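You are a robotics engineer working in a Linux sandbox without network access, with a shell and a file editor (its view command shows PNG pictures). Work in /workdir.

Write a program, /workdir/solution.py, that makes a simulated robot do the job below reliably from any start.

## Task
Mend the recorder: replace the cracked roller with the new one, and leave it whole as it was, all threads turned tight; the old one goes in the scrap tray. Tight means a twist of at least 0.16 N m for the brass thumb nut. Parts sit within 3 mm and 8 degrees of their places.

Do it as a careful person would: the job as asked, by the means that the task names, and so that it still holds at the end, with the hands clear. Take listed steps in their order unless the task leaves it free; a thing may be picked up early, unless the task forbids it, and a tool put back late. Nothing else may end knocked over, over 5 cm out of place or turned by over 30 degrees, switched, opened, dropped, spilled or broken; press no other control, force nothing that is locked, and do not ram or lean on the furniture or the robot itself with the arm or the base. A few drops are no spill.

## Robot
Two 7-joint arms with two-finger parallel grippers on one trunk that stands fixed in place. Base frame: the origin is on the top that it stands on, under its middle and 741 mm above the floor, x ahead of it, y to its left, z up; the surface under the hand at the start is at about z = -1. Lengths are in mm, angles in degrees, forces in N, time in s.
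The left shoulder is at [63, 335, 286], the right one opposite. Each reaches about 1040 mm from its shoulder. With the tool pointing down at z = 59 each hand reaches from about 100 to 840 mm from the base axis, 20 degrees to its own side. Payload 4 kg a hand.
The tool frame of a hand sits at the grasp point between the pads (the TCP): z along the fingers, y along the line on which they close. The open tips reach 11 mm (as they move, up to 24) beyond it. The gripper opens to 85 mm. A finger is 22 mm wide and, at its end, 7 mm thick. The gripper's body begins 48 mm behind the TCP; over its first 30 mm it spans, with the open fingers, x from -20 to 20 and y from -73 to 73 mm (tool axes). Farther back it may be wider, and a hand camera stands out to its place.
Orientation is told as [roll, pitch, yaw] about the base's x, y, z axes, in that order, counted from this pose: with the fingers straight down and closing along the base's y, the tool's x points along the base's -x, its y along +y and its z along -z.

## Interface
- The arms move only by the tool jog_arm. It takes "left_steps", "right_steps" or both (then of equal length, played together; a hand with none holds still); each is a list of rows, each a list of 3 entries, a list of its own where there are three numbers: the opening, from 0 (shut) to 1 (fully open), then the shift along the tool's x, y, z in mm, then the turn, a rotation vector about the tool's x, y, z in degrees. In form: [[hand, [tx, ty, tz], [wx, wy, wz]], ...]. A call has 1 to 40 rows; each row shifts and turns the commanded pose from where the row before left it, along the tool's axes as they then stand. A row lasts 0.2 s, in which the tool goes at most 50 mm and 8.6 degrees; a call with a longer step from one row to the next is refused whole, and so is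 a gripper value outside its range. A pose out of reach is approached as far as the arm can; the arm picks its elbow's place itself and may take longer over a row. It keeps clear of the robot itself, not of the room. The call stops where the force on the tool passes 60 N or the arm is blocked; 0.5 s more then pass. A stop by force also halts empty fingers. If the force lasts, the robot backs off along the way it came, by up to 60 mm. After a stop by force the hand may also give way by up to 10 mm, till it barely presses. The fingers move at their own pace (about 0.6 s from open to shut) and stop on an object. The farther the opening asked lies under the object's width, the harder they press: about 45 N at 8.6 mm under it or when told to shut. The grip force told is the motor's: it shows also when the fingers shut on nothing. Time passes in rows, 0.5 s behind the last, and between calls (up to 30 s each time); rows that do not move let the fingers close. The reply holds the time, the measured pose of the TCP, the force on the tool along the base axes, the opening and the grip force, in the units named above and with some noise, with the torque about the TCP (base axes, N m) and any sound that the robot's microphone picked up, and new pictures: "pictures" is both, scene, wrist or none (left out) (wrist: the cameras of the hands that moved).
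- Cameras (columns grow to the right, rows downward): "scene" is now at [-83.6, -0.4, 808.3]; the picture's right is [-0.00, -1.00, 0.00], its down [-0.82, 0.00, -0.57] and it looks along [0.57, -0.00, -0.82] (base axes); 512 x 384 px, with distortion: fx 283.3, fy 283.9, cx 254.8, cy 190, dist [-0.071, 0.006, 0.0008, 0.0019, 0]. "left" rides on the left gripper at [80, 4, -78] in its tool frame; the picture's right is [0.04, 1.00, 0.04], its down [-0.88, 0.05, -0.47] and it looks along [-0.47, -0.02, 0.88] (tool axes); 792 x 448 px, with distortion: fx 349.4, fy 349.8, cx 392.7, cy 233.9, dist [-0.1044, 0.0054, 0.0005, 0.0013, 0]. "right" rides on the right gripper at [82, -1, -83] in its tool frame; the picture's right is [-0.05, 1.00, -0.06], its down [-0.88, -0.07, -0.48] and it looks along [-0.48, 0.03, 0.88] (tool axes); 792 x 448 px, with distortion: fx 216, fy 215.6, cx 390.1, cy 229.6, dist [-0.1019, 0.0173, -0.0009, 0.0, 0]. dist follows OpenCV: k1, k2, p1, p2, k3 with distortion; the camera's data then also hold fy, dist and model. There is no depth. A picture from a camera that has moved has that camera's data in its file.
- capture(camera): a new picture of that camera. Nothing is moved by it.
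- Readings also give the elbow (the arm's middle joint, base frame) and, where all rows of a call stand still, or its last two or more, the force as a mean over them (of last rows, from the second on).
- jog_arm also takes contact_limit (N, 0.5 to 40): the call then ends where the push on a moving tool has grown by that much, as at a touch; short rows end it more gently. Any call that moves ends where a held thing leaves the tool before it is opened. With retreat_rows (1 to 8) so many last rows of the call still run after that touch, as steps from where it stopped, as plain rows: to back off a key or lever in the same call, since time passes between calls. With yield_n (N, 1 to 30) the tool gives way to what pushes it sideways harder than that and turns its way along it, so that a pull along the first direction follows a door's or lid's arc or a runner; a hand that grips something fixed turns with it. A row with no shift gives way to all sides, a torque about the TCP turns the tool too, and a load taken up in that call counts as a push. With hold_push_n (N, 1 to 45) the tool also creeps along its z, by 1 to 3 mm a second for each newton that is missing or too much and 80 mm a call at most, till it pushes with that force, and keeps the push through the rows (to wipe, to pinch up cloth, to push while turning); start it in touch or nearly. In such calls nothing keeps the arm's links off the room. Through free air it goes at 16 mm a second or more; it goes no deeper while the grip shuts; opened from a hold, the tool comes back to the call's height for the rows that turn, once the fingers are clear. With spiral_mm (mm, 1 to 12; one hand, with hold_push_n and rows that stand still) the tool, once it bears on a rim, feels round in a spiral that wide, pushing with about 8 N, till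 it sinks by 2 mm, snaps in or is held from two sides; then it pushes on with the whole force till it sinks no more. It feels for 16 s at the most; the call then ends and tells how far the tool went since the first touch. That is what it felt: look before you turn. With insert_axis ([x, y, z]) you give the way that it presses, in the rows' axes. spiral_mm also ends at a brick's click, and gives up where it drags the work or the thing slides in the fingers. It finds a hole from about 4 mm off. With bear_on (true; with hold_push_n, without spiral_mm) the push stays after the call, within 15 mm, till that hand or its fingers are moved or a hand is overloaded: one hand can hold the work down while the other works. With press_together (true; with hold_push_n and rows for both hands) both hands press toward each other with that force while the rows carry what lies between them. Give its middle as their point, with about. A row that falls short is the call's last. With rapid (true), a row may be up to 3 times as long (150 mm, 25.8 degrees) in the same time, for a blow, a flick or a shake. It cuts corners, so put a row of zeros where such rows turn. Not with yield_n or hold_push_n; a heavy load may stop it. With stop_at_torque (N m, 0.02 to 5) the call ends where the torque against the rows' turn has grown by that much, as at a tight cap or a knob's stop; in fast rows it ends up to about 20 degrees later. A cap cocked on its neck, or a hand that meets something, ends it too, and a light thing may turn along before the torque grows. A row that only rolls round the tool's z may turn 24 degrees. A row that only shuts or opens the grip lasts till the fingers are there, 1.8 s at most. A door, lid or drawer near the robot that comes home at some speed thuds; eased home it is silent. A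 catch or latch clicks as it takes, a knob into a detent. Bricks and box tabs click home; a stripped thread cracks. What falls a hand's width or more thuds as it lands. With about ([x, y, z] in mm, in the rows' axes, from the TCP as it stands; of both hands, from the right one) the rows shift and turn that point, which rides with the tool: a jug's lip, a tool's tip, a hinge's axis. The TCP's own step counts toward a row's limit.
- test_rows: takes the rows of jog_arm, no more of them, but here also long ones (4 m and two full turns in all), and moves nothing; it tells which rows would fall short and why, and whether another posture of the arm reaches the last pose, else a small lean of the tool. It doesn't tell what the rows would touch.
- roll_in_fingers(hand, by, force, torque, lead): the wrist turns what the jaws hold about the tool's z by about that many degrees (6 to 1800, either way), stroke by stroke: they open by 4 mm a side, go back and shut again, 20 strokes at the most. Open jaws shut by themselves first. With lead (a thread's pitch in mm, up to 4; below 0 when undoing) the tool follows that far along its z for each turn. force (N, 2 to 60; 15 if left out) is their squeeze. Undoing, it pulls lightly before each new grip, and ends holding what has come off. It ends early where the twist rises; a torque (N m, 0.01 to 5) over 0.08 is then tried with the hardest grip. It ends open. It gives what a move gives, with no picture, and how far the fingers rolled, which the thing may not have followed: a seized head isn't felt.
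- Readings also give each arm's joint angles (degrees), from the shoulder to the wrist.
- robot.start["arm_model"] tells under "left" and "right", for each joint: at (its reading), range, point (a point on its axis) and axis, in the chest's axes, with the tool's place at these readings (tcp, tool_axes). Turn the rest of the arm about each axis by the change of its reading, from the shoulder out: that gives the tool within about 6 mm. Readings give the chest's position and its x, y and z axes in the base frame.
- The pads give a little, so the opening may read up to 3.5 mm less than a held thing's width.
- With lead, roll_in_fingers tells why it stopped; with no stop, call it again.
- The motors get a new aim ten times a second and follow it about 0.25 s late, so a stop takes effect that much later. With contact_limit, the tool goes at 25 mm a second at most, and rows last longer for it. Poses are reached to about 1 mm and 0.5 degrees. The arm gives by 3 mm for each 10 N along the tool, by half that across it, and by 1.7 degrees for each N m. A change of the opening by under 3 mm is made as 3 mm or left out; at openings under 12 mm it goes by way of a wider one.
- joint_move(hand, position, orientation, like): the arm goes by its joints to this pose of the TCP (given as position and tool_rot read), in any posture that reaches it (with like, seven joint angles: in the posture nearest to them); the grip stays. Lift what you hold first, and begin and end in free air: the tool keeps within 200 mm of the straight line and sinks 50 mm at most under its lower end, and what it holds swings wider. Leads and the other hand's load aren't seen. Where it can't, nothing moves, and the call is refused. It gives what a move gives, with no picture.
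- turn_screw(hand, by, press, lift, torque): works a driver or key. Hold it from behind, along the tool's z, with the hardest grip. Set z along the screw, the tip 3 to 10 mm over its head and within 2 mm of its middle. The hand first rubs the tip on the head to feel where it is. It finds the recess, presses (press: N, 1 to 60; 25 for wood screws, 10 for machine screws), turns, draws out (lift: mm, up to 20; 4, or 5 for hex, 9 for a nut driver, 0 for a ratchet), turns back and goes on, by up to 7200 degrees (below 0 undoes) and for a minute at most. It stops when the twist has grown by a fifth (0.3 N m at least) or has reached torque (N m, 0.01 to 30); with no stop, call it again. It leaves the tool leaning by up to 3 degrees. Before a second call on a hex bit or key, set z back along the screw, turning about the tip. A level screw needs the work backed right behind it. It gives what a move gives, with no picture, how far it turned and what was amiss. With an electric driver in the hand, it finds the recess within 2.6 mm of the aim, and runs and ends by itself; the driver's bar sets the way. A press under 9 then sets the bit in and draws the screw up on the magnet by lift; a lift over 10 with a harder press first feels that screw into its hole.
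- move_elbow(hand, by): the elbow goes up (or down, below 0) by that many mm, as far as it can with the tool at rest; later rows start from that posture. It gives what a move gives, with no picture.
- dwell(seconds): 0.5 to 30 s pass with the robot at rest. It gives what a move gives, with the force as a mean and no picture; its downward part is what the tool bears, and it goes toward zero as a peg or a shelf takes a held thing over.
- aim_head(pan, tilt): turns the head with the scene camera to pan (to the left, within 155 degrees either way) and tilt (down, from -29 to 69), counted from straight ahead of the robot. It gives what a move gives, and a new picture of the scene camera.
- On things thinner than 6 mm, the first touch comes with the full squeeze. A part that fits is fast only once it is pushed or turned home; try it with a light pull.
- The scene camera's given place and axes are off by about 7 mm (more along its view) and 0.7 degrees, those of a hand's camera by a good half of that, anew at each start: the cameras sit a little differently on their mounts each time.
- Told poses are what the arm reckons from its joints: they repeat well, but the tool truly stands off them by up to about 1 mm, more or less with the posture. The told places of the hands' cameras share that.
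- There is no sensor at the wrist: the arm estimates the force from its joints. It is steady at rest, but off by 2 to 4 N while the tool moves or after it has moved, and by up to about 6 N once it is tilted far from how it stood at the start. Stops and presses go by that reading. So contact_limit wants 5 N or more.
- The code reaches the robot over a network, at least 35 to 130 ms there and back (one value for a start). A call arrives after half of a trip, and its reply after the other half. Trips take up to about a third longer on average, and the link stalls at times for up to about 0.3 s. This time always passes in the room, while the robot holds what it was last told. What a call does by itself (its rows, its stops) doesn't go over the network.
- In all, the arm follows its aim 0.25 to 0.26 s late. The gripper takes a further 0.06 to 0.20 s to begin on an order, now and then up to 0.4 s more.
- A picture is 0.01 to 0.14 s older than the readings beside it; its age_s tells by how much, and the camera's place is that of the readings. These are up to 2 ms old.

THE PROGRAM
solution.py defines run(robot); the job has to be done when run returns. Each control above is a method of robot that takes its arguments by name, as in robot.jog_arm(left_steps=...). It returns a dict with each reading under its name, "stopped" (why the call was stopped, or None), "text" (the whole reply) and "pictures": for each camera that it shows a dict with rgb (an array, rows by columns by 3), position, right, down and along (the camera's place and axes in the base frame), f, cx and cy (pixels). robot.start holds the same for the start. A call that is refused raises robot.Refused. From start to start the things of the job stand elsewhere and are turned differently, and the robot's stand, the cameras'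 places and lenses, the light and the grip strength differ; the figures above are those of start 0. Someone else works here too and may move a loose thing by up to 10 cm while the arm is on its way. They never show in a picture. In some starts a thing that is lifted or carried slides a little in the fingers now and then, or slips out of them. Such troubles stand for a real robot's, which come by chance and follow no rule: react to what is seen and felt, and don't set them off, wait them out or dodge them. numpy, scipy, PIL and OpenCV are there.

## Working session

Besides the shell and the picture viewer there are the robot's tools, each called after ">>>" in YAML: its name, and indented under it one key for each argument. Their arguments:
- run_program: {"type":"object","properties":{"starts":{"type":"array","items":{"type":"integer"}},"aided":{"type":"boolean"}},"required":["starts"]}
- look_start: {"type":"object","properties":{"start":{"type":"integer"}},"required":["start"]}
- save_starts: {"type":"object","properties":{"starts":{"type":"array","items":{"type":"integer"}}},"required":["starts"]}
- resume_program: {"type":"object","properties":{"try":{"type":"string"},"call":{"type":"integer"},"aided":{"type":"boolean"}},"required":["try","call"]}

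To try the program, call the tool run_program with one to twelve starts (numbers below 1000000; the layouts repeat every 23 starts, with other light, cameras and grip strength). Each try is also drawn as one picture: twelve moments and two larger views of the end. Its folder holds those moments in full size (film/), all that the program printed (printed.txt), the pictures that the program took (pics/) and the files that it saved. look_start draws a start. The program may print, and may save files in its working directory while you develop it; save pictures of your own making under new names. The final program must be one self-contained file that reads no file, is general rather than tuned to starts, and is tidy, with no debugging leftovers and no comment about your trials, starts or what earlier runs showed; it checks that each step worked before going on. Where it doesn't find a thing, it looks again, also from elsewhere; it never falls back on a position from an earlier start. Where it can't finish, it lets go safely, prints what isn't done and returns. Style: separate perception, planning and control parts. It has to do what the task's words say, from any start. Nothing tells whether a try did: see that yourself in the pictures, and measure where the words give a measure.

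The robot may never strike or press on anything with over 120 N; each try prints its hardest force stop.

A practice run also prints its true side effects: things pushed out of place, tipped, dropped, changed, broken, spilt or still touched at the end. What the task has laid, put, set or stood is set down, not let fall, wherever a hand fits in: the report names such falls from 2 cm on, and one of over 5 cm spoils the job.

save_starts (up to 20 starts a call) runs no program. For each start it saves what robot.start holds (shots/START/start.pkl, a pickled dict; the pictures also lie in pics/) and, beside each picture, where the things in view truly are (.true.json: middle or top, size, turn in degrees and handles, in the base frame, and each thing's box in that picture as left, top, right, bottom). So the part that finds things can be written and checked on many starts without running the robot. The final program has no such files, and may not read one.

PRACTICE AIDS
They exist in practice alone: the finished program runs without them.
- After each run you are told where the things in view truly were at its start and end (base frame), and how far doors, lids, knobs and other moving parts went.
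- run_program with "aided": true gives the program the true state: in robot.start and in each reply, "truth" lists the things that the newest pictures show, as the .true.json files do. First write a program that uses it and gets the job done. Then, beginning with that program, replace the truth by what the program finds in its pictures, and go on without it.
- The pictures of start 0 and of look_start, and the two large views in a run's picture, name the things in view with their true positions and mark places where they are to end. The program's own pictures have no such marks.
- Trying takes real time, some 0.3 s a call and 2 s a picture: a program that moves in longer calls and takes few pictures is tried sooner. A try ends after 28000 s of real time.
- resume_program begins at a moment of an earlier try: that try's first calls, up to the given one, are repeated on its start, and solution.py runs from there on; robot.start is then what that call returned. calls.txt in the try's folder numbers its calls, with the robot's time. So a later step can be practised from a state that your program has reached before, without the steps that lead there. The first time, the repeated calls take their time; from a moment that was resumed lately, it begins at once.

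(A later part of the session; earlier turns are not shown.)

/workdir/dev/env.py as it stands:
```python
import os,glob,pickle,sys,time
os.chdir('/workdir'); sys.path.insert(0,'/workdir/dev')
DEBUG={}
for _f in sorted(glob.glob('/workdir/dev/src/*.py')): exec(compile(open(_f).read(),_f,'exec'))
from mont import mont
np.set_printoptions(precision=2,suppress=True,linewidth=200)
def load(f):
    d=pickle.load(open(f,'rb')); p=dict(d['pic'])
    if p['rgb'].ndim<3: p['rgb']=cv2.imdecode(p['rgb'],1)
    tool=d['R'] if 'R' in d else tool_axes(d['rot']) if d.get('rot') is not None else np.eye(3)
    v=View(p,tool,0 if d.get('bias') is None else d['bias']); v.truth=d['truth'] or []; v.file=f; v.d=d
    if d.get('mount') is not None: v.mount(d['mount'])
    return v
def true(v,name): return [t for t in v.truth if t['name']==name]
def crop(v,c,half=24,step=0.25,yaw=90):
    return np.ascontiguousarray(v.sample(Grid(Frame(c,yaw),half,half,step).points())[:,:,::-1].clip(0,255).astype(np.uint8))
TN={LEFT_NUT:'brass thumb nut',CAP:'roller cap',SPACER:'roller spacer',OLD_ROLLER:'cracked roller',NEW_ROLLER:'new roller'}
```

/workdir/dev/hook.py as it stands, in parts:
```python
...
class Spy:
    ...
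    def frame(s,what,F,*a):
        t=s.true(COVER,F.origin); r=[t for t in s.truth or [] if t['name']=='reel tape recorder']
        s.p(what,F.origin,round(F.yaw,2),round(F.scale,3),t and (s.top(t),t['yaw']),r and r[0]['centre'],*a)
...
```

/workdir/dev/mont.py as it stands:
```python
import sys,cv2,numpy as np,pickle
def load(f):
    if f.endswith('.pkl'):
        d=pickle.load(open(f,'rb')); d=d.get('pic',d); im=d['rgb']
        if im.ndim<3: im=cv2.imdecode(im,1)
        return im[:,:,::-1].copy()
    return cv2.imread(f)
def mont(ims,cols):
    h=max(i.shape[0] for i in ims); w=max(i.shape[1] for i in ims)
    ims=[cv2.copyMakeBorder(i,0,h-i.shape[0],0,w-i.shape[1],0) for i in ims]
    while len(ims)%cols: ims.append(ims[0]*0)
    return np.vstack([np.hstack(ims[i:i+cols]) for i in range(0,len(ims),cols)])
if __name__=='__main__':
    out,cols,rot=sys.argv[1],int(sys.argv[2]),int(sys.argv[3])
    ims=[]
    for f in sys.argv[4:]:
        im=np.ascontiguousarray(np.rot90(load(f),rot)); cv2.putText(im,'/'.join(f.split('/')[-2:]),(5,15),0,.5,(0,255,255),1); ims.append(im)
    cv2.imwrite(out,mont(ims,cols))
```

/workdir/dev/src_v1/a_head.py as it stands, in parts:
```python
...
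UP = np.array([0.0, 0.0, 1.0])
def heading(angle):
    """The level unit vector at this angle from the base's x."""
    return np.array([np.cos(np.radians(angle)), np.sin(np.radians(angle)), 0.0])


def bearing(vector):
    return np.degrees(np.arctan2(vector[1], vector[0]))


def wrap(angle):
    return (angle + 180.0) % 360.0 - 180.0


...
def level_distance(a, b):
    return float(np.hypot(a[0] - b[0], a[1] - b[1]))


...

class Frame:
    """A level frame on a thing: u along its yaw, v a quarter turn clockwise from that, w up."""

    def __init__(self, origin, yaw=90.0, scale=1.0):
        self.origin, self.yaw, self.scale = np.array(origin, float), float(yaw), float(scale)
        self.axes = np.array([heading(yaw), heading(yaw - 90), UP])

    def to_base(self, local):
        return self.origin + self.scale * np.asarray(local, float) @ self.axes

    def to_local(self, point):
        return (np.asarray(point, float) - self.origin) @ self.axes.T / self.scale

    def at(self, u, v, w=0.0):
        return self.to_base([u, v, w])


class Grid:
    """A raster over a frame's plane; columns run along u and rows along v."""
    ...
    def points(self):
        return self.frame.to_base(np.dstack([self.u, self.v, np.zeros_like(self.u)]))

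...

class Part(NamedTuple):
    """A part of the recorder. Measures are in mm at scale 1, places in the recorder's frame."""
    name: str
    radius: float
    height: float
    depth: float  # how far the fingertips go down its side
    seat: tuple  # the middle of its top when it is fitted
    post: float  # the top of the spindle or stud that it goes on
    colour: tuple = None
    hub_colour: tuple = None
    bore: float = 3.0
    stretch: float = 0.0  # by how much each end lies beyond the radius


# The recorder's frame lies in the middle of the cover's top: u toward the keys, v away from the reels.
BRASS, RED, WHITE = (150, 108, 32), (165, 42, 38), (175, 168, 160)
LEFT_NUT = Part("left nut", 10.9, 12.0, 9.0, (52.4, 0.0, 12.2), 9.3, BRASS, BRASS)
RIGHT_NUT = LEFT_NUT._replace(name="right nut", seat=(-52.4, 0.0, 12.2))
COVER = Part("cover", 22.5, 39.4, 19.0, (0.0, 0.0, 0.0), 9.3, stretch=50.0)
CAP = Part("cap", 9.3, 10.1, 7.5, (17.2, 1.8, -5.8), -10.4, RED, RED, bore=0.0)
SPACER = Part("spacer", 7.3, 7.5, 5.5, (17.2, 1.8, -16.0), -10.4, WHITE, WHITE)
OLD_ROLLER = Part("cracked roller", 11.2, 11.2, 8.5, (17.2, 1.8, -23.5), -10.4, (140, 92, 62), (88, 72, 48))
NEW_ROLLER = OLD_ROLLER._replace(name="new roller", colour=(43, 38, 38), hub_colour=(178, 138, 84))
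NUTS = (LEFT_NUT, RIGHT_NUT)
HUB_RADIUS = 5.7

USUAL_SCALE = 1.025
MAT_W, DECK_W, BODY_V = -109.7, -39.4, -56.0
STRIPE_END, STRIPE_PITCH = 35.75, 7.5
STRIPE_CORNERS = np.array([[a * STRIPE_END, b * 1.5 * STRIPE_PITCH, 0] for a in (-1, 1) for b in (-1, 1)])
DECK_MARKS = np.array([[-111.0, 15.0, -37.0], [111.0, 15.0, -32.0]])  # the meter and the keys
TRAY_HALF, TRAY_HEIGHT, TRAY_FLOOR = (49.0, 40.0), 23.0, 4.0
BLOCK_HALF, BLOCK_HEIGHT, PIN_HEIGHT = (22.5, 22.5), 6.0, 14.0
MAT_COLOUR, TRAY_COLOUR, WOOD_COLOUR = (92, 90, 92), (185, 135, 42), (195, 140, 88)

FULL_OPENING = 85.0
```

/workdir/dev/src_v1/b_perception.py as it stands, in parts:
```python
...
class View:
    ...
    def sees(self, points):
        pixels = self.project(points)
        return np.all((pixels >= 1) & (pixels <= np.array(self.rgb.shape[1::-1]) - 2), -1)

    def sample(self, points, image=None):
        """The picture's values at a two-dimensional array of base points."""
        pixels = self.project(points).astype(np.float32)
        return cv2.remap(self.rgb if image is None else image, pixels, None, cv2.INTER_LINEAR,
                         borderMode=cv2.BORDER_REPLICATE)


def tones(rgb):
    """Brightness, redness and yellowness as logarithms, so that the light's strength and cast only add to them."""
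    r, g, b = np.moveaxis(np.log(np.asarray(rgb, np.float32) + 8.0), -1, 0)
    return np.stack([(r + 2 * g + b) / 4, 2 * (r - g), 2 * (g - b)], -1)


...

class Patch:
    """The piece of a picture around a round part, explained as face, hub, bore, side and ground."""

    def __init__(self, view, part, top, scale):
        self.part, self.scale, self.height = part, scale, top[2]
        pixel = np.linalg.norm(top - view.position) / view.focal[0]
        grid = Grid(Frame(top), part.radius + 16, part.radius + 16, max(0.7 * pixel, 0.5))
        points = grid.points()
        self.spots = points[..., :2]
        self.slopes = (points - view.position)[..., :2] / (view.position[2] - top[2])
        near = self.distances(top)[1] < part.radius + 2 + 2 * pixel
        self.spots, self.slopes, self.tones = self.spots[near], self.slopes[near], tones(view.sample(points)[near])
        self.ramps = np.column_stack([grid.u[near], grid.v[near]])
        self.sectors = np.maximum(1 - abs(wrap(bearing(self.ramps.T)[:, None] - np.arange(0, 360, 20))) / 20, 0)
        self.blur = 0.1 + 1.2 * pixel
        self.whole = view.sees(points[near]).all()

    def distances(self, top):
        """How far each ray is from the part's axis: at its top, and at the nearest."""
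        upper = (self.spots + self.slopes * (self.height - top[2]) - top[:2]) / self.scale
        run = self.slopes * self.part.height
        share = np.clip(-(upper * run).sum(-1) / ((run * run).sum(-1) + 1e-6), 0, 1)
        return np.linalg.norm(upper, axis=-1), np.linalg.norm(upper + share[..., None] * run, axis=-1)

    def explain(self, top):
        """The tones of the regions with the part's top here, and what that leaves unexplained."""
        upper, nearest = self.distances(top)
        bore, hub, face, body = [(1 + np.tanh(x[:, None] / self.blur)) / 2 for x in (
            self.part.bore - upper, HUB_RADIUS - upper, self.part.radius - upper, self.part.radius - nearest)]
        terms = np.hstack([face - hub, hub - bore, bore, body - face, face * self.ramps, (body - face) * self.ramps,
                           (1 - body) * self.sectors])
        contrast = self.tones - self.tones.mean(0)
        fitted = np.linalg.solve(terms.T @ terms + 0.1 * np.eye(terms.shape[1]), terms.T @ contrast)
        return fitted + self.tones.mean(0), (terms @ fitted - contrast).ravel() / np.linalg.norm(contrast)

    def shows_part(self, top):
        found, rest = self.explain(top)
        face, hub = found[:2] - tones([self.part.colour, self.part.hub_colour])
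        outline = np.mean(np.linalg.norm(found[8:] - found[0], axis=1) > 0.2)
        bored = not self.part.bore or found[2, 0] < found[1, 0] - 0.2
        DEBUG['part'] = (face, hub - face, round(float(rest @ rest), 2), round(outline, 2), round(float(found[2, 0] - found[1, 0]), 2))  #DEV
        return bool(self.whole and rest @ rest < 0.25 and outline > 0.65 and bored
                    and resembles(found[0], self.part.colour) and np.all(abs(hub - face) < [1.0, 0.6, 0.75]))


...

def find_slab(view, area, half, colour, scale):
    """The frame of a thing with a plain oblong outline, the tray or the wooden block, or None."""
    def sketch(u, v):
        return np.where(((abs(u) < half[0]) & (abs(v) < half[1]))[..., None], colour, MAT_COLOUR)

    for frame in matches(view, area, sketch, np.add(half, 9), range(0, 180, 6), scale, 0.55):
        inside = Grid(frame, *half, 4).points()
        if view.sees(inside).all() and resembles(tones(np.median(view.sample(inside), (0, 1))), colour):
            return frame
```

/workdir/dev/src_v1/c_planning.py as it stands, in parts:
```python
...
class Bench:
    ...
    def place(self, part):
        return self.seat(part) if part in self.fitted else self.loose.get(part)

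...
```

```bash
cd /workdir && python - <<'E'
import re
p='dev/src/a_head.py'; s=open(p).read()
a=s.index('class Frame:'); b=s.index('    def to_base(')
s=s[:a]+'''class Frame:
    """A frame on a thing: u along its yaw, v a quarter turn clockwise from that, w up. A tilt leans w toward u."""

    def __init__(self, origin, yaw=90.0, scale=1.0, tilt=0.0):
        self.origin, self.yaw, self.scale, self.tilt = np.array(origin, float), float(yaw), float(scale), float(tilt)
        cos, sin, _ = heading(tilt)
        self.axes = np.array([cos * heading(yaw) - sin * UP, heading(yaw - 90), sin * heading(yaw) + cos * UP])

    @classmethod
    def along(cls, origin, axis, scale):
        """The frame whose w runs along this axis."""
        return cls(origin, bearing(axis), scale, bearing([axis[2], np.hypot(*axis[:2])]))

    def moved_to(self, origin):
        return Frame(origin, self.yaw, self.scale, self.tilt)

'''+s[b:]
a=s.index('class Part(')
s=s[:a]+'''class Part(NamedTuple):
    """A part of the recorder. Measures are in mm at scale 1, places in the recorder's frame."""
    name: str
    radius: float
    height: float
    seat: tuple  # its middle when it is fitted
    post: float  # the top of the spindle or stud that it goes on
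    colour: tuple = None
    hub_colour: tuple = None
    stretch: float = 0.0  # by how much each end lies beyond the radius

    def half_height(self, tilt):
        cos, sin, _ = abs(heading(tilt))
        return cos * self.height / 2 + sin * self.radius


# The recorder's frame lies in the middle of the cover's top: u toward the keys, v away from the reels.
BRASS, RED, WHITE = (150, 108, 32), (165, 42, 38), (200, 192, 183)
LEFT_NUT = Part("left nut", 10.9, 12.0, (52.4, 0.0, 6.2), 9.3, BRASS, BRASS)
RIGHT_NUT = LEFT_NUT._replace(name="right nut", seat=(-52.4, 0.0, 6.2))
COVER = Part("cover", 22.5, 39.4, (0.0, 0.0, -19.7), 9.3, stretch=47.0)
CAP = Part("cap", 9.3, 10.1, (17.2, 1.8, -10.9), -10.4, RED, RED)
SPACER = Part("spacer", 7.3, 7.5, (17.2, 1.8, -19.8), -10.4, WHITE, WHITE)
OLD_ROLLER = Part("cracked roller", 11.2, 11.2, (17.2, 1.8, -29.1), -10.4, (140, 92, 62), (88, 72, 48))
NEW_ROLLER = OLD_ROLLER._replace(name="new roller", colour=(43, 38, 38), hub_colour=(160, 120, 62))
NUTS = (LEFT_NUT, RIGHT_NUT)
HUB_RADIUS, BORE_RADIUS = 5.7, 3.0
THREAD_PITCH, THREAD_LENGTH = 1.0, 5.0

USUAL_SCALE = 1.025
MAT_W, DECK_W, BODY_V = -109.7, -39.4, -56.0
STRIPE_END, STRIPE_PITCH = 35.75, 7.5
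STRIPE_CORNERS = np.array([[a * STRIPE_END, b * 1.5 * STRIPE_PITCH, 0] for a in (-1, 1) for b in (-1, 1)])
DECK_MARKS = np.array([[-111.0, 15.0, -37.0], [111.0, 15.0, -32.0]])  # the meter and the keys
TRAY_HALF, TRAY_HEIGHT, TRAY_FLOOR = (49.0, 40.0), 23.0, 4.0
BLOCK_HALF, BLOCK_HEIGHT, PIN_HEIGHT = (22.5, 22.5), 6.0, 14.0
MAT_COLOUR, TRAY_COLOUR, WOOD_COLOUR = (92, 90, 92), (185, 135, 42), (195, 140, 88)

FULL_OPENING = 85.0
CIRCLE = np.array([heading(angle) for angle in np.arange(0, 360, 11.25)])


'''
open(p,'w').write(s)

p='dev/src/b_perception.py'; s=open(p).read()
a=s.index('class Patch:'); b=s.index('def find_slab(')
s=s[:a]+'''class Patch:
    """The piece of a picture around a round part, explained as face, hub, bore, side and ground."""

    def __init__(self, view, part, place):
        sight = view.position - place.origin
        self.part, self.screen = part, Frame.along(place.origin, sight, place.scale)
        self.range = np.linalg.norm(sight) / place.scale
        pixel = self.range / view.focal[0]
        size = np.hypot(part.radius, part.height / 2) + 1.5 + 2 * pixel
        grid = Grid(self.screen, size, size, max(0.7 * pixel, 0.6))
        near = np.hypot(grid.u, grid.v) < size
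        self.spots = np.column_stack([grid.u[near], grid.v[near]])
        self.extents = CIRCLE[:, :2] @ self.spots.T
        self.sectors = np.maximum(1 - abs(wrap(bearing(self.spots.T)[:, None] - np.arange(0, 360, 20))) / 20, 0)
        self.tones = tones(view.sample(grid.points())[near])
        self.blur = 0.1 + 1.2 * pixel
        self.whole = view.sees(grid.points()[near]).all()

    def covered(self, place, radius, *levels):
        """How much of each spot is taken up by the part's circles of this radius and by what lies between them."""
        rims = self.screen.to_local(place.to_base(np.vstack([radius * CIRCLE + level * UP for level in levels])))
        outline = (CIRCLE[:, :2] @ (rims[:, :2] / (1 - rims[:, 2:] / self.range)).T).max(1, keepdims=True)
        return (1 - np.tanh((self.extents - outline).max(0) / self.blur))[:, None] / 2

    def facing(self, place):
        return place.axes[2] @ self.screen.axes[2]

    def explain(self, place):
        """The tones of the regions with the part at this place, and what that leaves unexplained."""
        front = np.copysign(self.part.height / 2, self.facing(place))
        bore, hub, face = [self.covered(place, radius, front) for radius in (BORE_RADIUS, HUB_RADIUS, self.part.radius)]
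        side = self.covered(place, self.part.radius, front, -front) - face
        terms = np.hstack([face - hub, hub - bore, bore, side, face * self.spots, side * self.spots,
                           (1 - face - side) * self.sectors])
        contrast = self.tones - self.tones.mean(0)
        fitted = np.linalg.solve(terms.T @ terms + 0.1 * np.eye(terms.shape[1]), terms.T @ contrast)
        return fitted + self.tones.mean(0), (terms @ fitted - contrast).ravel() / np.linalg.norm(contrast)


def fit_part(patches, place, freedom=5, steps=20):
    """Improves a guess of a round part's frame in so many of x, y, z and its two tilts. Gives the misfit too."""
    def moved(change):
        change = np.r_[change, np.zeros(5 - freedom)]
        return Frame.along(place.origin + change[:3], np.r_[change[3:], 10] @ place.axes, place.scale)

    def misfit(change):
        return np.concatenate([patch.explain(moved(change))[1] for patch in patches])

    fit = least_squares(misfit, np.zeros(freedom), bounds=(-8, 8), x_scale=3, xtol=1e-3, max_nfev=steps)
    return 2 * fit.cost / len(patches), moved(fit.x)


'''+s[b:]
open(p,'w').write(s)
E
cat > tmp/u2.py <<'E'
exec(open('/workdir/dev/env.py').read())
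import re
from multiprocessing import Pool
P={p.name:p for p in (*NUTS,CAP,SPACER,OLD_ROLLER,NEW_ROLLER)}
jobs=[]
for d in sorted(glob.glob('runs/030*')+glob.glob('runs/028*')):
    fs=sorted(glob.glob(d+'/v*.pkl'))
    for l in open(d+'/notes.txt'):
        m=re.match(r'(\d+) \d+ found (.*?) one',l)
        if m and m[2] in P:
            i=[k for k,f in enumerate(fs) if int(f.split('/v')[1][:4])==int(m[1])][0]; jobs.append((fs[i-1:i+1],m[2]))
AX=[UP,*CIRCLE[:16:4],*(CIRCLE[::8]+UP)]
def work(j):
    vs=[load(f) for f in j[0]]; part=P[j[1]]; F=Frame(*vs[0].d['state']['recorder'])
    t=min(true(vs[1],TN.get(part,'brass thumb nut')),key=lambda t:level_distance(t['centre'],vs[1].d['p'])); c=np.array(t['centre'])
    g=Frame(c+np.random.uniform(-3,3,3),0,F.scale); t0=time.time()
    ps=[Patch(v,part,g) for v in vs]
    r=[fit_part(ps,Frame.along(g.origin,a,g.scale),5,6) for a in AX]
    b=min(r,key=lambda x:x[0])[1]
    cost,b=fit_part([Patch(v,part,b) for v in vs],b)
    return f'{j[0][0][5:28]} {part.name:10s} {b.origin-c} tilt {b.tilt:.0f}/{t["tilt"]} cost {cost:.2f} {np.array([x[0] for x in r])} {time.time()-t0:.1f}'
with Pool(4) as p: print('\n'.join(p.map(work,jobs)[::2]))
E
sed -i "s#for _f in sorted(glob.glob('/workdir/dev/src/\*.py')): exec#for _f in sorted(glob.glob('/workdir/dev/src/*.py')): exec#" dev/env.py; nproc; OMP_NUM_THREADS=1 python tmp/u2.py
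```

```text
2
028_start0/v0349_right. new roller [ 0.89  0.21 -0.31] tilt 3/0 cost 0.14 [0.14 0.51 0.48 0.45 0.47 0.39 0.37 0.22 0.32] 1.0
028_start0/v0425_left.p cap        [-0.21  0.31 -0.71] tilt 3/0 cost 0.03 [0.03 0.06 0.1  0.12 0.06 0.05 0.06 0.04 0.05] 1.0
028_start0/v0513_left.p left nut   [-0.81 -0.2  -0.85] tilt 7/0 cost 0.07 [0.06 0.14 0.15 0.18 0.15 0.1  0.14 0.14 0.14] 1.2
028_start0/v0531_left.p left nut   [-0.59 -0.09 -0.49] tilt 9/0 cost 0.07 [0.07 0.17 0.16 0.2  0.18 0.15 0.1  0.17 0.15] 1.2
028_start0/v0549_left.p left nut   [-1.05  0.07 -0.94] tilt 12/0 cost 0.07 [0.07 0.14 0.17 0.18 0.15 0.15 0.14 0.15 0.08] 1.1
028_start0/v0567_left.p left nut   [-1.21  0.37 -0.97] tilt 12/0 cost 0.06 [0.09 0.15 0.15 0.16 0.17 0.17 0.16 0.13 0.11] 1.4
028_start0/v0585_left.p left nut   [-1.07  0.38 -1.02] tilt 11/0 cost 0.07 [0.06 0.15 0.16 0.16 0.14 0.13 0.13 0.13 0.09] 1.3
028_start1/v0406_left.p spacer     [ 0.07 -0.03 -0.87] tilt 3/0 cost 0.08 [0.08 0.23 0.26 0.31 0.24 0.13 0.2  0.21 0.16] 0.8
028_start1/v0470_left.p cap        [-0.24 -0.1  -1.31] tilt 13/0 cost 0.03 [0.04 0.05 0.05 0.07 0.06 0.04 0.05 0.03 0.05] 0.9
028_start16/v0354_right new roller [-0.06  1.64 -0.55] tilt 38/16 cost 0.15 [0.38 0.45 0.4  0.42 0.4  0.36 0.45 0.37 0.14] 1.3
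028_start16/v0417_left. spacer     [-0.02 -0.39 -0.45] tilt 3/0 cost 0.08 [0.08 0.48 0.39 0.48 0.46 0.26 0.13 0.26 0.28] 0.9
028_start16/v0582_left. left nut   [-0.09 -0.11 -0.66] tilt 3/0 cost 0.09 [0.09 0.19 0.23 0.24 0.2  0.11 0.2  0.23 0.18] 1.3
028_start16/v0592_left. left nut   [-0.85  0.31 -1.84] tilt 7/0 cost 0.10 [0.1  0.21 0.23 0.24 0.22 0.18 0.18 0.13 0.2 ] 1.3
028_start16/v0602_left. left nut   [-0.12  0.12 -0.53] tilt 4/0 cost 0.08 [0.08 0.21 0.24 0.23 0.19 0.2  0.19 0.2  0.11] 1.3
028_start16/v0612_left. left nut   [-0.12  0.12 -0.62] tilt 0/0 cost 0.09 [0.08 0.17 0.21 0.23 0.18 0.11 0.19 0.2  0.14] 1.2
028_start16/v0622_left. left nut   [-0.71  0.18 -0.97] tilt 7/0 cost 0.08 [0.08 0.21 0.21 0.23 0.23 0.18 0.12 0.17 0.2 ] 1.3
030_start0/v0311_right. new roller [ 0.72  0.56 -0.99] tilt 3/0 cost 0.14 [0.38 0.5  0.49 0.43 0.45 0.16 0.38 0.47 0.43] 1.2
030_start0/v0368_left.p cap        [-0.34  0.58 -0.84] tilt 2/0 cost 0.04 [0.05 0.08 0.1  0.09 0.08 0.07 0.07 0.04 0.07] 1.2
030_start0/v0520_left.p right nut  [-1.04  0.14 -1.61] tilt 10/0 cost 0.06 [0.06 0.18 0.19 0.19 0.16 0.17 0.16 0.17 0.08] 1.3
030_start1/v0353_left.p spacer     [-1.3   0.18 -0.97] tilt 34/0 cost 0.14 [0.27 0.17 0.44 0.23 0.12 0.11 0.3  0.41 0.22] 1.0
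030_start1/v0449_left.p left nut   [-1.35 -0.4  -1.06] tilt 15/0 cost 0.09 [0.1  0.16 0.17 0.19 0.19 0.17 0.1  0.15 0.17] 1.5
030_start10/v0301_right new roller [-1.22  0.09 -1.31] tilt 0/0 cost 0.08 [0.32 0.37 0.34 0.35 0.36 0.39 0.29 0.12 0.31] 1.1
030_start10/v0361_left. cap        [ 0.03  0.28 -1.11] tilt 25/0 cost 0.03 [0.03 0.03 0.04 0.05 0.04 0.03 0.04 0.05 0.03] 0.9
030_start10/v0510_left. right nut  [-1.04  0.69 -1.97] tilt 14/0 cost 0.07 [0.06 0.13 0.14 0.13 0.14 0.12 0.12 0.11 0.12] 1.2
030_start11/v0343_left. spacer     [-0.02 -1.23 -1.  ] tilt 2/0 cost 0.08 [0.08 0.52 0.52 0.39 0.4  0.4  0.34 0.26 0.09] 0.7
030_start11/v0436_left. left nut   [-1.09 -1.2  -1.33] tilt 10/0 cost 0.07 [0.07 0.15 0.17 0.21 0.17 0.11 0.15 0.17 0.16] 1.3
030_start19/v0295_right cracked roller [-0.09  0.02 -0.19] tilt 1/0 cost 0.06 [0.06 0.34 0.35 0.36 0.34 0.28 0.25 0.07 0.25] 1.1
030_start19/v0346_left. new roller [-0.19  0.74  0.1 ] tilt 5/0 cost 0.09 [0.09 0.32 0.48 0.35 0.28 0.18 0.21 0.23 0.24] 1.1
030_start21/v0311_right new roller [-0.1   0.14 -1.41] tilt 1/0 cost 0.10 [0.12 0.41 0.35 0.38 0.35 0.37 0.31 0.13 0.3 ] 1.2
030_start21/v0374_right cap        [ 0.05 -0.05 -1.33] tilt 10/0 cost 0.02 [0.03 0.04 0.06 0.07 0.05 0.03 0.04 0.03 0.05] 1.1
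030_start21/v0518_left. right nut  [-0.01 -0.34 -2.37] tilt 4/0 cost 0.05 [0.05 0.1  0.12 0.13 0.13 0.09 0.06 0.11 0.11] 1.2
030_start6/v0340_left.p spacer     [-0.22  0.03 -0.52] tilt 2/0 cost 0.07 [0.07 0.35 0.41 0.39 0.32 0.09 0.31 0.28 0.14] 0.4
030_start6/v0436_left.p left nut   [-0.38  0.39 -0.97] tilt 0/0 cost 0.09 [0.09 0.15 0.16 0.19 0.16 0.1  0.16 0.16 0.16] 0.5
030_start7/v0322_right. new roller [-0.97 -0.41 -1.71] tilt 1/0 cost 0.10 [0.11 0.46 0.44 0.44 0.48 0.4  0.38 0.3  0.4 ] 0.5
```

```bash
cd /workdir && python - <<'E'
p='dev/src/b_perception.py'; s=open(p).read()
a=s.index('class Patch:'); b=s.index('def fit_part(')
s=s[:a]+'''class Patch:
    """The piece of a picture around a round part, explained as body, hub, bore, shading, shadow and ground."""

    def __init__(self, view, part, place, slack=0.0):
        sight = view.position - place.origin
        self.part, self.screen = part, Frame.along(place.origin, sight, place.scale)
        self.range = np.linalg.norm(sight) / place.scale
        pixel = self.range / view.focal[0]
        size = np.hypot(part.radius, part.height / 2) + 1.5 + 2 * pixel + 2 * slack
        grid = Grid(self.screen, size, size, max(0.7 * pixel, 0.6))
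        near = np.hypot(grid.u, grid.v) < size
        seen = tones(view.sample(grid.points()))
        if slack:
            seen = cv2.GaussianBlur(seen, (0, 0), 0.8 * slack / grid.step)
            near[::2], near[:, ::2] = False, False
        self.tones, self.spots = seen[near], np.column_stack([grid.u[near], grid.v[near]])
        self.extents = CIRCLE[:, :2] @ self.spots.T
        self.sectors = np.maximum(1 - abs(wrap(bearing(self.spots.T)[:, None] - np.arange(0, 360, 20))) / 20, 0)
        self.blur = np.hypot(0.1 + 1.2 * pixel, slack)
        self.whole = view.sees(grid.points()[near]).all()

    def outside(self, place, radius, *levels):
        """How far each spot lies outside the part's circles of this radius and what is between them."""
        rims = self.screen.to_local(place.to_base(np.vstack([radius * CIRCLE + level * UP for level in levels])))
        outline = (CIRCLE[:, :2] @ (rims[:, :2] / (1 - rims[:, 2:] / self.range)).T).max(1, keepdims=True)
        return (self.extents - outline).max(0)[:, None]

    def facing(self, place):
        return place.axes[2] @ self.screen.axes[2]

    def explain(self, place):
        """The tones of the regions with the part at this place, and what that leaves unexplained."""
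        front = np.copysign(self.part.height / 2, self.facing(place))
        margins = [self.outside(place, radius, front) for radius in (BORE_RADIUS, HUB_RADIUS, self.part.radius)]
        margins.append(self.outside(place, self.part.radius, front, -front))
        bore, hub, face, body = (1 - np.tanh(np.array(margins) / self.blur)) / 2
        side, shadow = body - face, (1 - body) * np.exp(-np.maximum(margins[3], 0) / 3)
        terms = np.hstack([body - hub, hub - bore, bore, (1 - body) * self.sectors,
                           shadow, side, side * self.spots, face * self.spots])
        contrast = self.tones - self.tones.mean(0)
        stiffness = np.full((3, terms.shape[1]), 0.1)
        stiffness[1:, -6:] = 1e9  # shadow and shading change the brightness alone
        fitted = np.transpose([np.linalg.solve(terms.T @ terms + np.diag(row), terms.T @ channel)
                               for row, channel in zip(stiffness, contrast.T)])
        return fitted[:-6] + self.tones.mean(0), (terms @ fitted - contrast).ravel() / np.linalg.norm(contrast)


'''+s[b:]
open(p,'w').write(s)
p='tmp/u2.py'; s=open(p).read()
a=s.index('    ps=[Patch'); b=s.index('with Pool')
s=s[:a]+'''    ps=[Patch(v,part,g,1.2) for v in vs]
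    g=fit_part(ps,g,3,10)[1]
    c0,u=fit_part([Patch(v,part,g) for v in vs],g,3)
    r=[fit_part(ps,Frame.along(g.origin,a,g.scale),5,6) for a in AX]
    b=min(r,key=lambda x:x[0])[1]
    cost,b=fit_part([Patch(v,part,b) for v in vs],b)
    return f'{j[0][0][5:28]} {part.name:10s} {u.origin-c} {c0:.3f} | {b.origin-c} tilt {b.tilt:.0f}/{t["tilt"]} cost {cost:.3f} {time.time()-t0:.1f}'
with Pool(2) as p: print('\\n'.join(p.map(work,jobs[::2][7:])))
'''
open(p,'w').write(s)
E
OMP_NUM_THREADS=1 python tmp/u2.py
```

```text
028_start1/v0406_left.p spacer     [ 0.18 -0.15 -0.69] 0.080 | [-0.09 -0.17 -1.01] tilt 4/0 cost 0.078 0.5
028_start1/v0470_left.p cap        [-0.55  0.05 -1.66] 0.047 | [-0.6   0.06 -1.75] tilt 1/0 cost 0.047 0.5
028_start16/v0354_right new roller [ 0.34 -2.24 -0.55] 0.169 | [ 0.31 -0.83 -1.09] tilt 12/16 cost 0.141 0.7
028_start16/v0417_left. spacer     [ 0.18 -0.4  -0.17] 0.086 | [ 0.03 -0.35 -0.33] tilt 3/0 cost 0.084 0.4
028_start16/v0582_left. left nut   [-0.32  0.05 -0.79] 0.128 | [-0.91  0.11 -0.75] tilt 13/0 cost 0.094 0.6
028_start16/v0592_left. left nut   [-0.78  0.37 -1.91] 0.144 | [-1.15  0.55 -1.71] tilt 12/0 cost 0.109 0.7
028_start16/v0602_left. left nut   [-0.38  0.04 -0.58] 0.121 | [-1.06  0.36 -0.79] tilt 13/0 cost 0.087 0.6
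028_start16/v0612_left. left nut   [-0.68  0.35 -1.21] 0.119 | [-1.05  0.52 -1.02] tilt 11/0 cost 0.092 0.7
028_start16/v0622_left. left nut   [-0.61  0.27 -1.04] 0.128 | [-1.11  0.5  -0.94] tilt 13/0 cost 0.092 0.6
030_start0/v0311_right. new roller [ 0.77  0.23 -0.89] 0.137 | [ 0.67  0.53 -0.92] tilt 3/0 cost 0.135 0.6
030_start0/v0368_left.p cap        [-0.44  0.55 -1.04] 0.039 | [-0.36  0.58 -0.93] tilt 6/0 cost 0.034 0.5
030_start0/v0520_left.p right nut  [-0.95 -0.19 -1.23] 0.112 | [-1.75  0.1  -1.88] tilt 17/0 cost 0.072 0.6
030_start1/v0353_left.p spacer     [ 0.26 -0.53 -0.71] 0.106 | [ 0.33 -0.57 -0.54] tilt 0/0 cost 0.108 0.4
030_start1/v0449_left.p left nut   [-0.73  0.14 -0.1 ] 0.140 | [-1.81 -0.09 -0.89] tilt 19/0 cost 0.096 0.6
030_start10/v0301_right new roller [-1.22  0.04 -1.16] 0.087 | [-1.41  0.13 -1.29] tilt 2/0 cost 0.087 0.6
030_start10/v0361_left. cap        [ 0.15 -0.21 -1.02] 0.035 | [ 0.39 -0.16 -0.59] tilt 10/0 cost 0.029 0.6
030_start10/v0510_left. right nut  [-0.78  0.43 -1.66] 0.107 | [-1.7   0.67 -2.21] tilt 20/0 cost 0.066 0.6
030_start11/v0343_left. spacer     [ 0.08 -1.21 -1.05] 0.079 | [-0.   -1.28 -1.12] tilt 2/0 cost 0.079 0.4
030_start11/v0436_left. left nut   [-0.97 -1.04 -1.37] 0.110 | [-1.53 -0.99 -1.51] tilt 14/0 cost 0.070 0.6
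030_start19/v0295_right cracked roller [-0.44 -0.24 -0.87] 0.073 | [-0.48 -0.23 -0.42] tilt 5/0 cost 0.066 0.6
030_start19/v0346_left. new roller [0.09 0.16 0.71] 0.095 | [-0.39  0.51  0.48] tilt 6/0 cost 0.091 0.6
030_start21/v0311_right new roller [-0.15  0.16 -1.22] 0.107 | [-0.12  0.18 -1.24] tilt 0/0 cost 0.105 0.5
030_start21/v0374_right cap        [-0.12 -0.01 -1.55] 0.032 | [-0.02  0.02 -1.39] tilt 3/0 cost 0.031 0.5
030_start21/v0518_left. right nut  [-0.14 -0.18 -1.78] 0.091 | [-1.15  0.18 -2.75] tilt 17/0 cost 0.060 0.5
030_start6/v0340_left.p spacer     [-0.07 -0.   -0.51] 0.070 | [-0.21 -0.03 -0.56] tilt 2/0 cost 0.068 0.4
030_start6/v0436_left.p left nut   [-1.1   0.45 -1.33] 0.139 | [-2.24  0.65 -2.29] tilt 20/0 cost 0.094 0.5
030_start7/v0322_right. new roller [-0.88 -0.5  -1.52] 0.111 | [-0.88 -0.5  -1.51] tilt 0/0 cost 0.111 0.5
```

```bash
cd /workdir && cat >> dev/env.py <<'E'
def show(v,part,*places,half=20,step=0.16):
    g=Grid(Frame.along(places[0].origin,v.position-places[0].origin,places[0].scale),half,half,step)
    im=np.ascontiguousarray(v.sample(g.points())[:,:,::-1].clip(0,255).astype(np.uint8)); rng=np.linalg.norm(v.position-places[0].origin)/places[0].scale
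    for pl,col in zip(places,((0,255,0),(255,0,255),(255,255,0))):
        fr=np.copysign(part.height/2,pl.axes[2]@g.frame.axes[2])
        for r,l in ((part.radius,fr),(part.radius,-fr),(BORE_RADIUS,fr)):
            q=g.frame.to_local(pl.to_base(r*CIRCLE+l*UP)); q=q[:,:2]/(1-q[:,2:]/rng)/step+g.half
            for p in q[::1 if l==fr and r>4 else 2]: cv2.circle(im,tuple(int(x) for x in p.round()),1 if step<.2 else 0,col,-1)
    return im
E
python - <<'E'
exec(open('/workdir/dev/env.py').read())
ims=[]
for f,part in (('030_start6/v0436',LEFT_NUT),('030_start21/v0518',LEFT_NUT),('030_start1/v0449',LEFT_NUT),('030_start10/v0361',CAP),('030_start1/v0353',SPACER),('030_start19/v0346',NEW_ROLLER)):
    fs=sorted(glob.glob('runs/'+f.split('/')[0]+'/v*.pkl')); i=[k for k,x in enumerate(fs) if f in x][0]
    vs=[load(x) for x in fs[i:i+2]]; F=Frame(*vs[0].d['state']['recorder'])
    t=min(true(vs[1],TN[part]),key=lambda t:level_distance(t['centre'],vs[1].d['p']))
    g=Frame(t['centre'],0,F.scale); u=fit_part([Patch(v,part,g) for v in vs],g,3)[1]
    ims+=[show(v,part,u) for v in vs]
cv2.imwrite('tmp/m.png',mont(ims,6))
E
```

```text
(no output)
```

View /workdir/tmp/m.png

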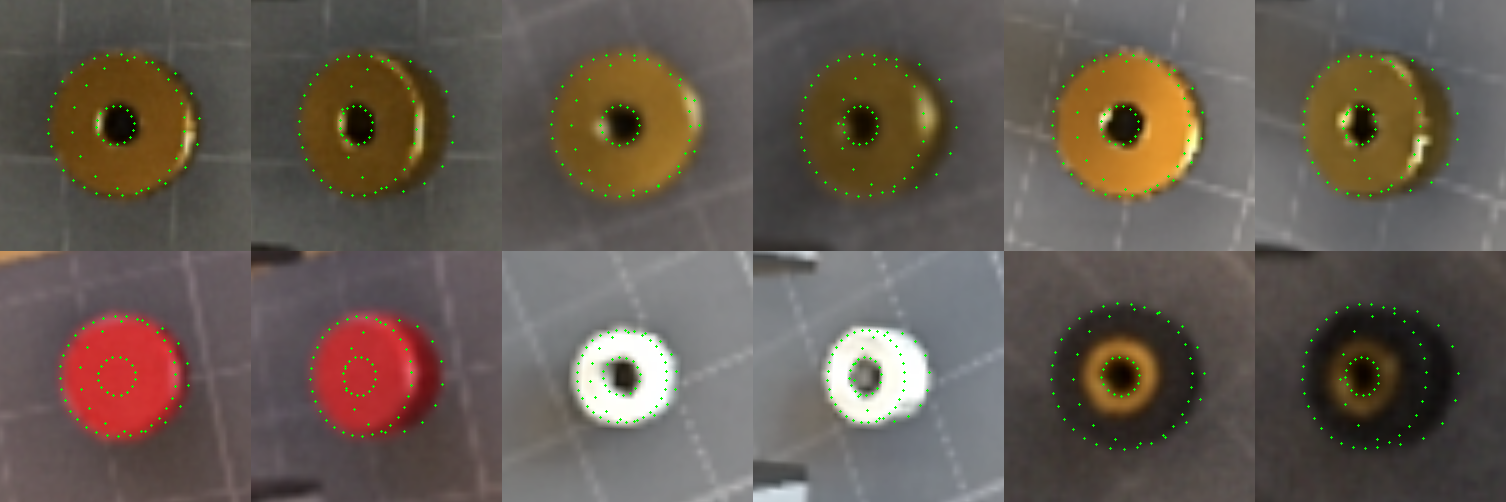

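```bash
cd /workdir && python - <<'E'
exec(open('/workdir/dev/env.py').read())
c=[]
for f in glob.glob('runs/03*/v*left.pkl'):
    d=pickle.load(open(f,'rb'))
    if d['state'] is None or d['mount'] is None or not d['mount'].any(): continue
    for t in d['truth'] or []:
        if t['name']=='brass thumb nut':
            s=np.array(d['pic']['position'])-t['centre']; r=np.linalg.norm(s)
            c.append((s[2]/r+r/600,f,t['centre'],s[2]/r,r))
c.sort(); ims=[]; seen=set()
for _,f,ce,e,r in c:
    if f.split('/')[1] in seen: continue
    v=load(f)
    if not v.sees(np.array(ce)+18*CIRCLE).all(): continue
    seen.add(f.split('/')[1]); print(f,round(e,2),round(r)); ims.append(show(v,LEFT_NUT,Frame(ce,0,v.d['state']['recorder'][2])))
    if len(ims)==6: break
cv2.imwrite('tmp/m.png',mont(ims,6))
E
```

```text
runs/030_start6/v0067_left.pkl 0.51 190
runs/030_start11/v0064_left.pkl 0.52 188
runs/030_start0/v0061_left.pkl 0.53 188
runs/031_start25/v0065_left.pkl 0.51 197
runs/030_start21/v0067_left.pkl 0.53 191
runs/031_start43/v0065_left.pkl 0.53 188
```

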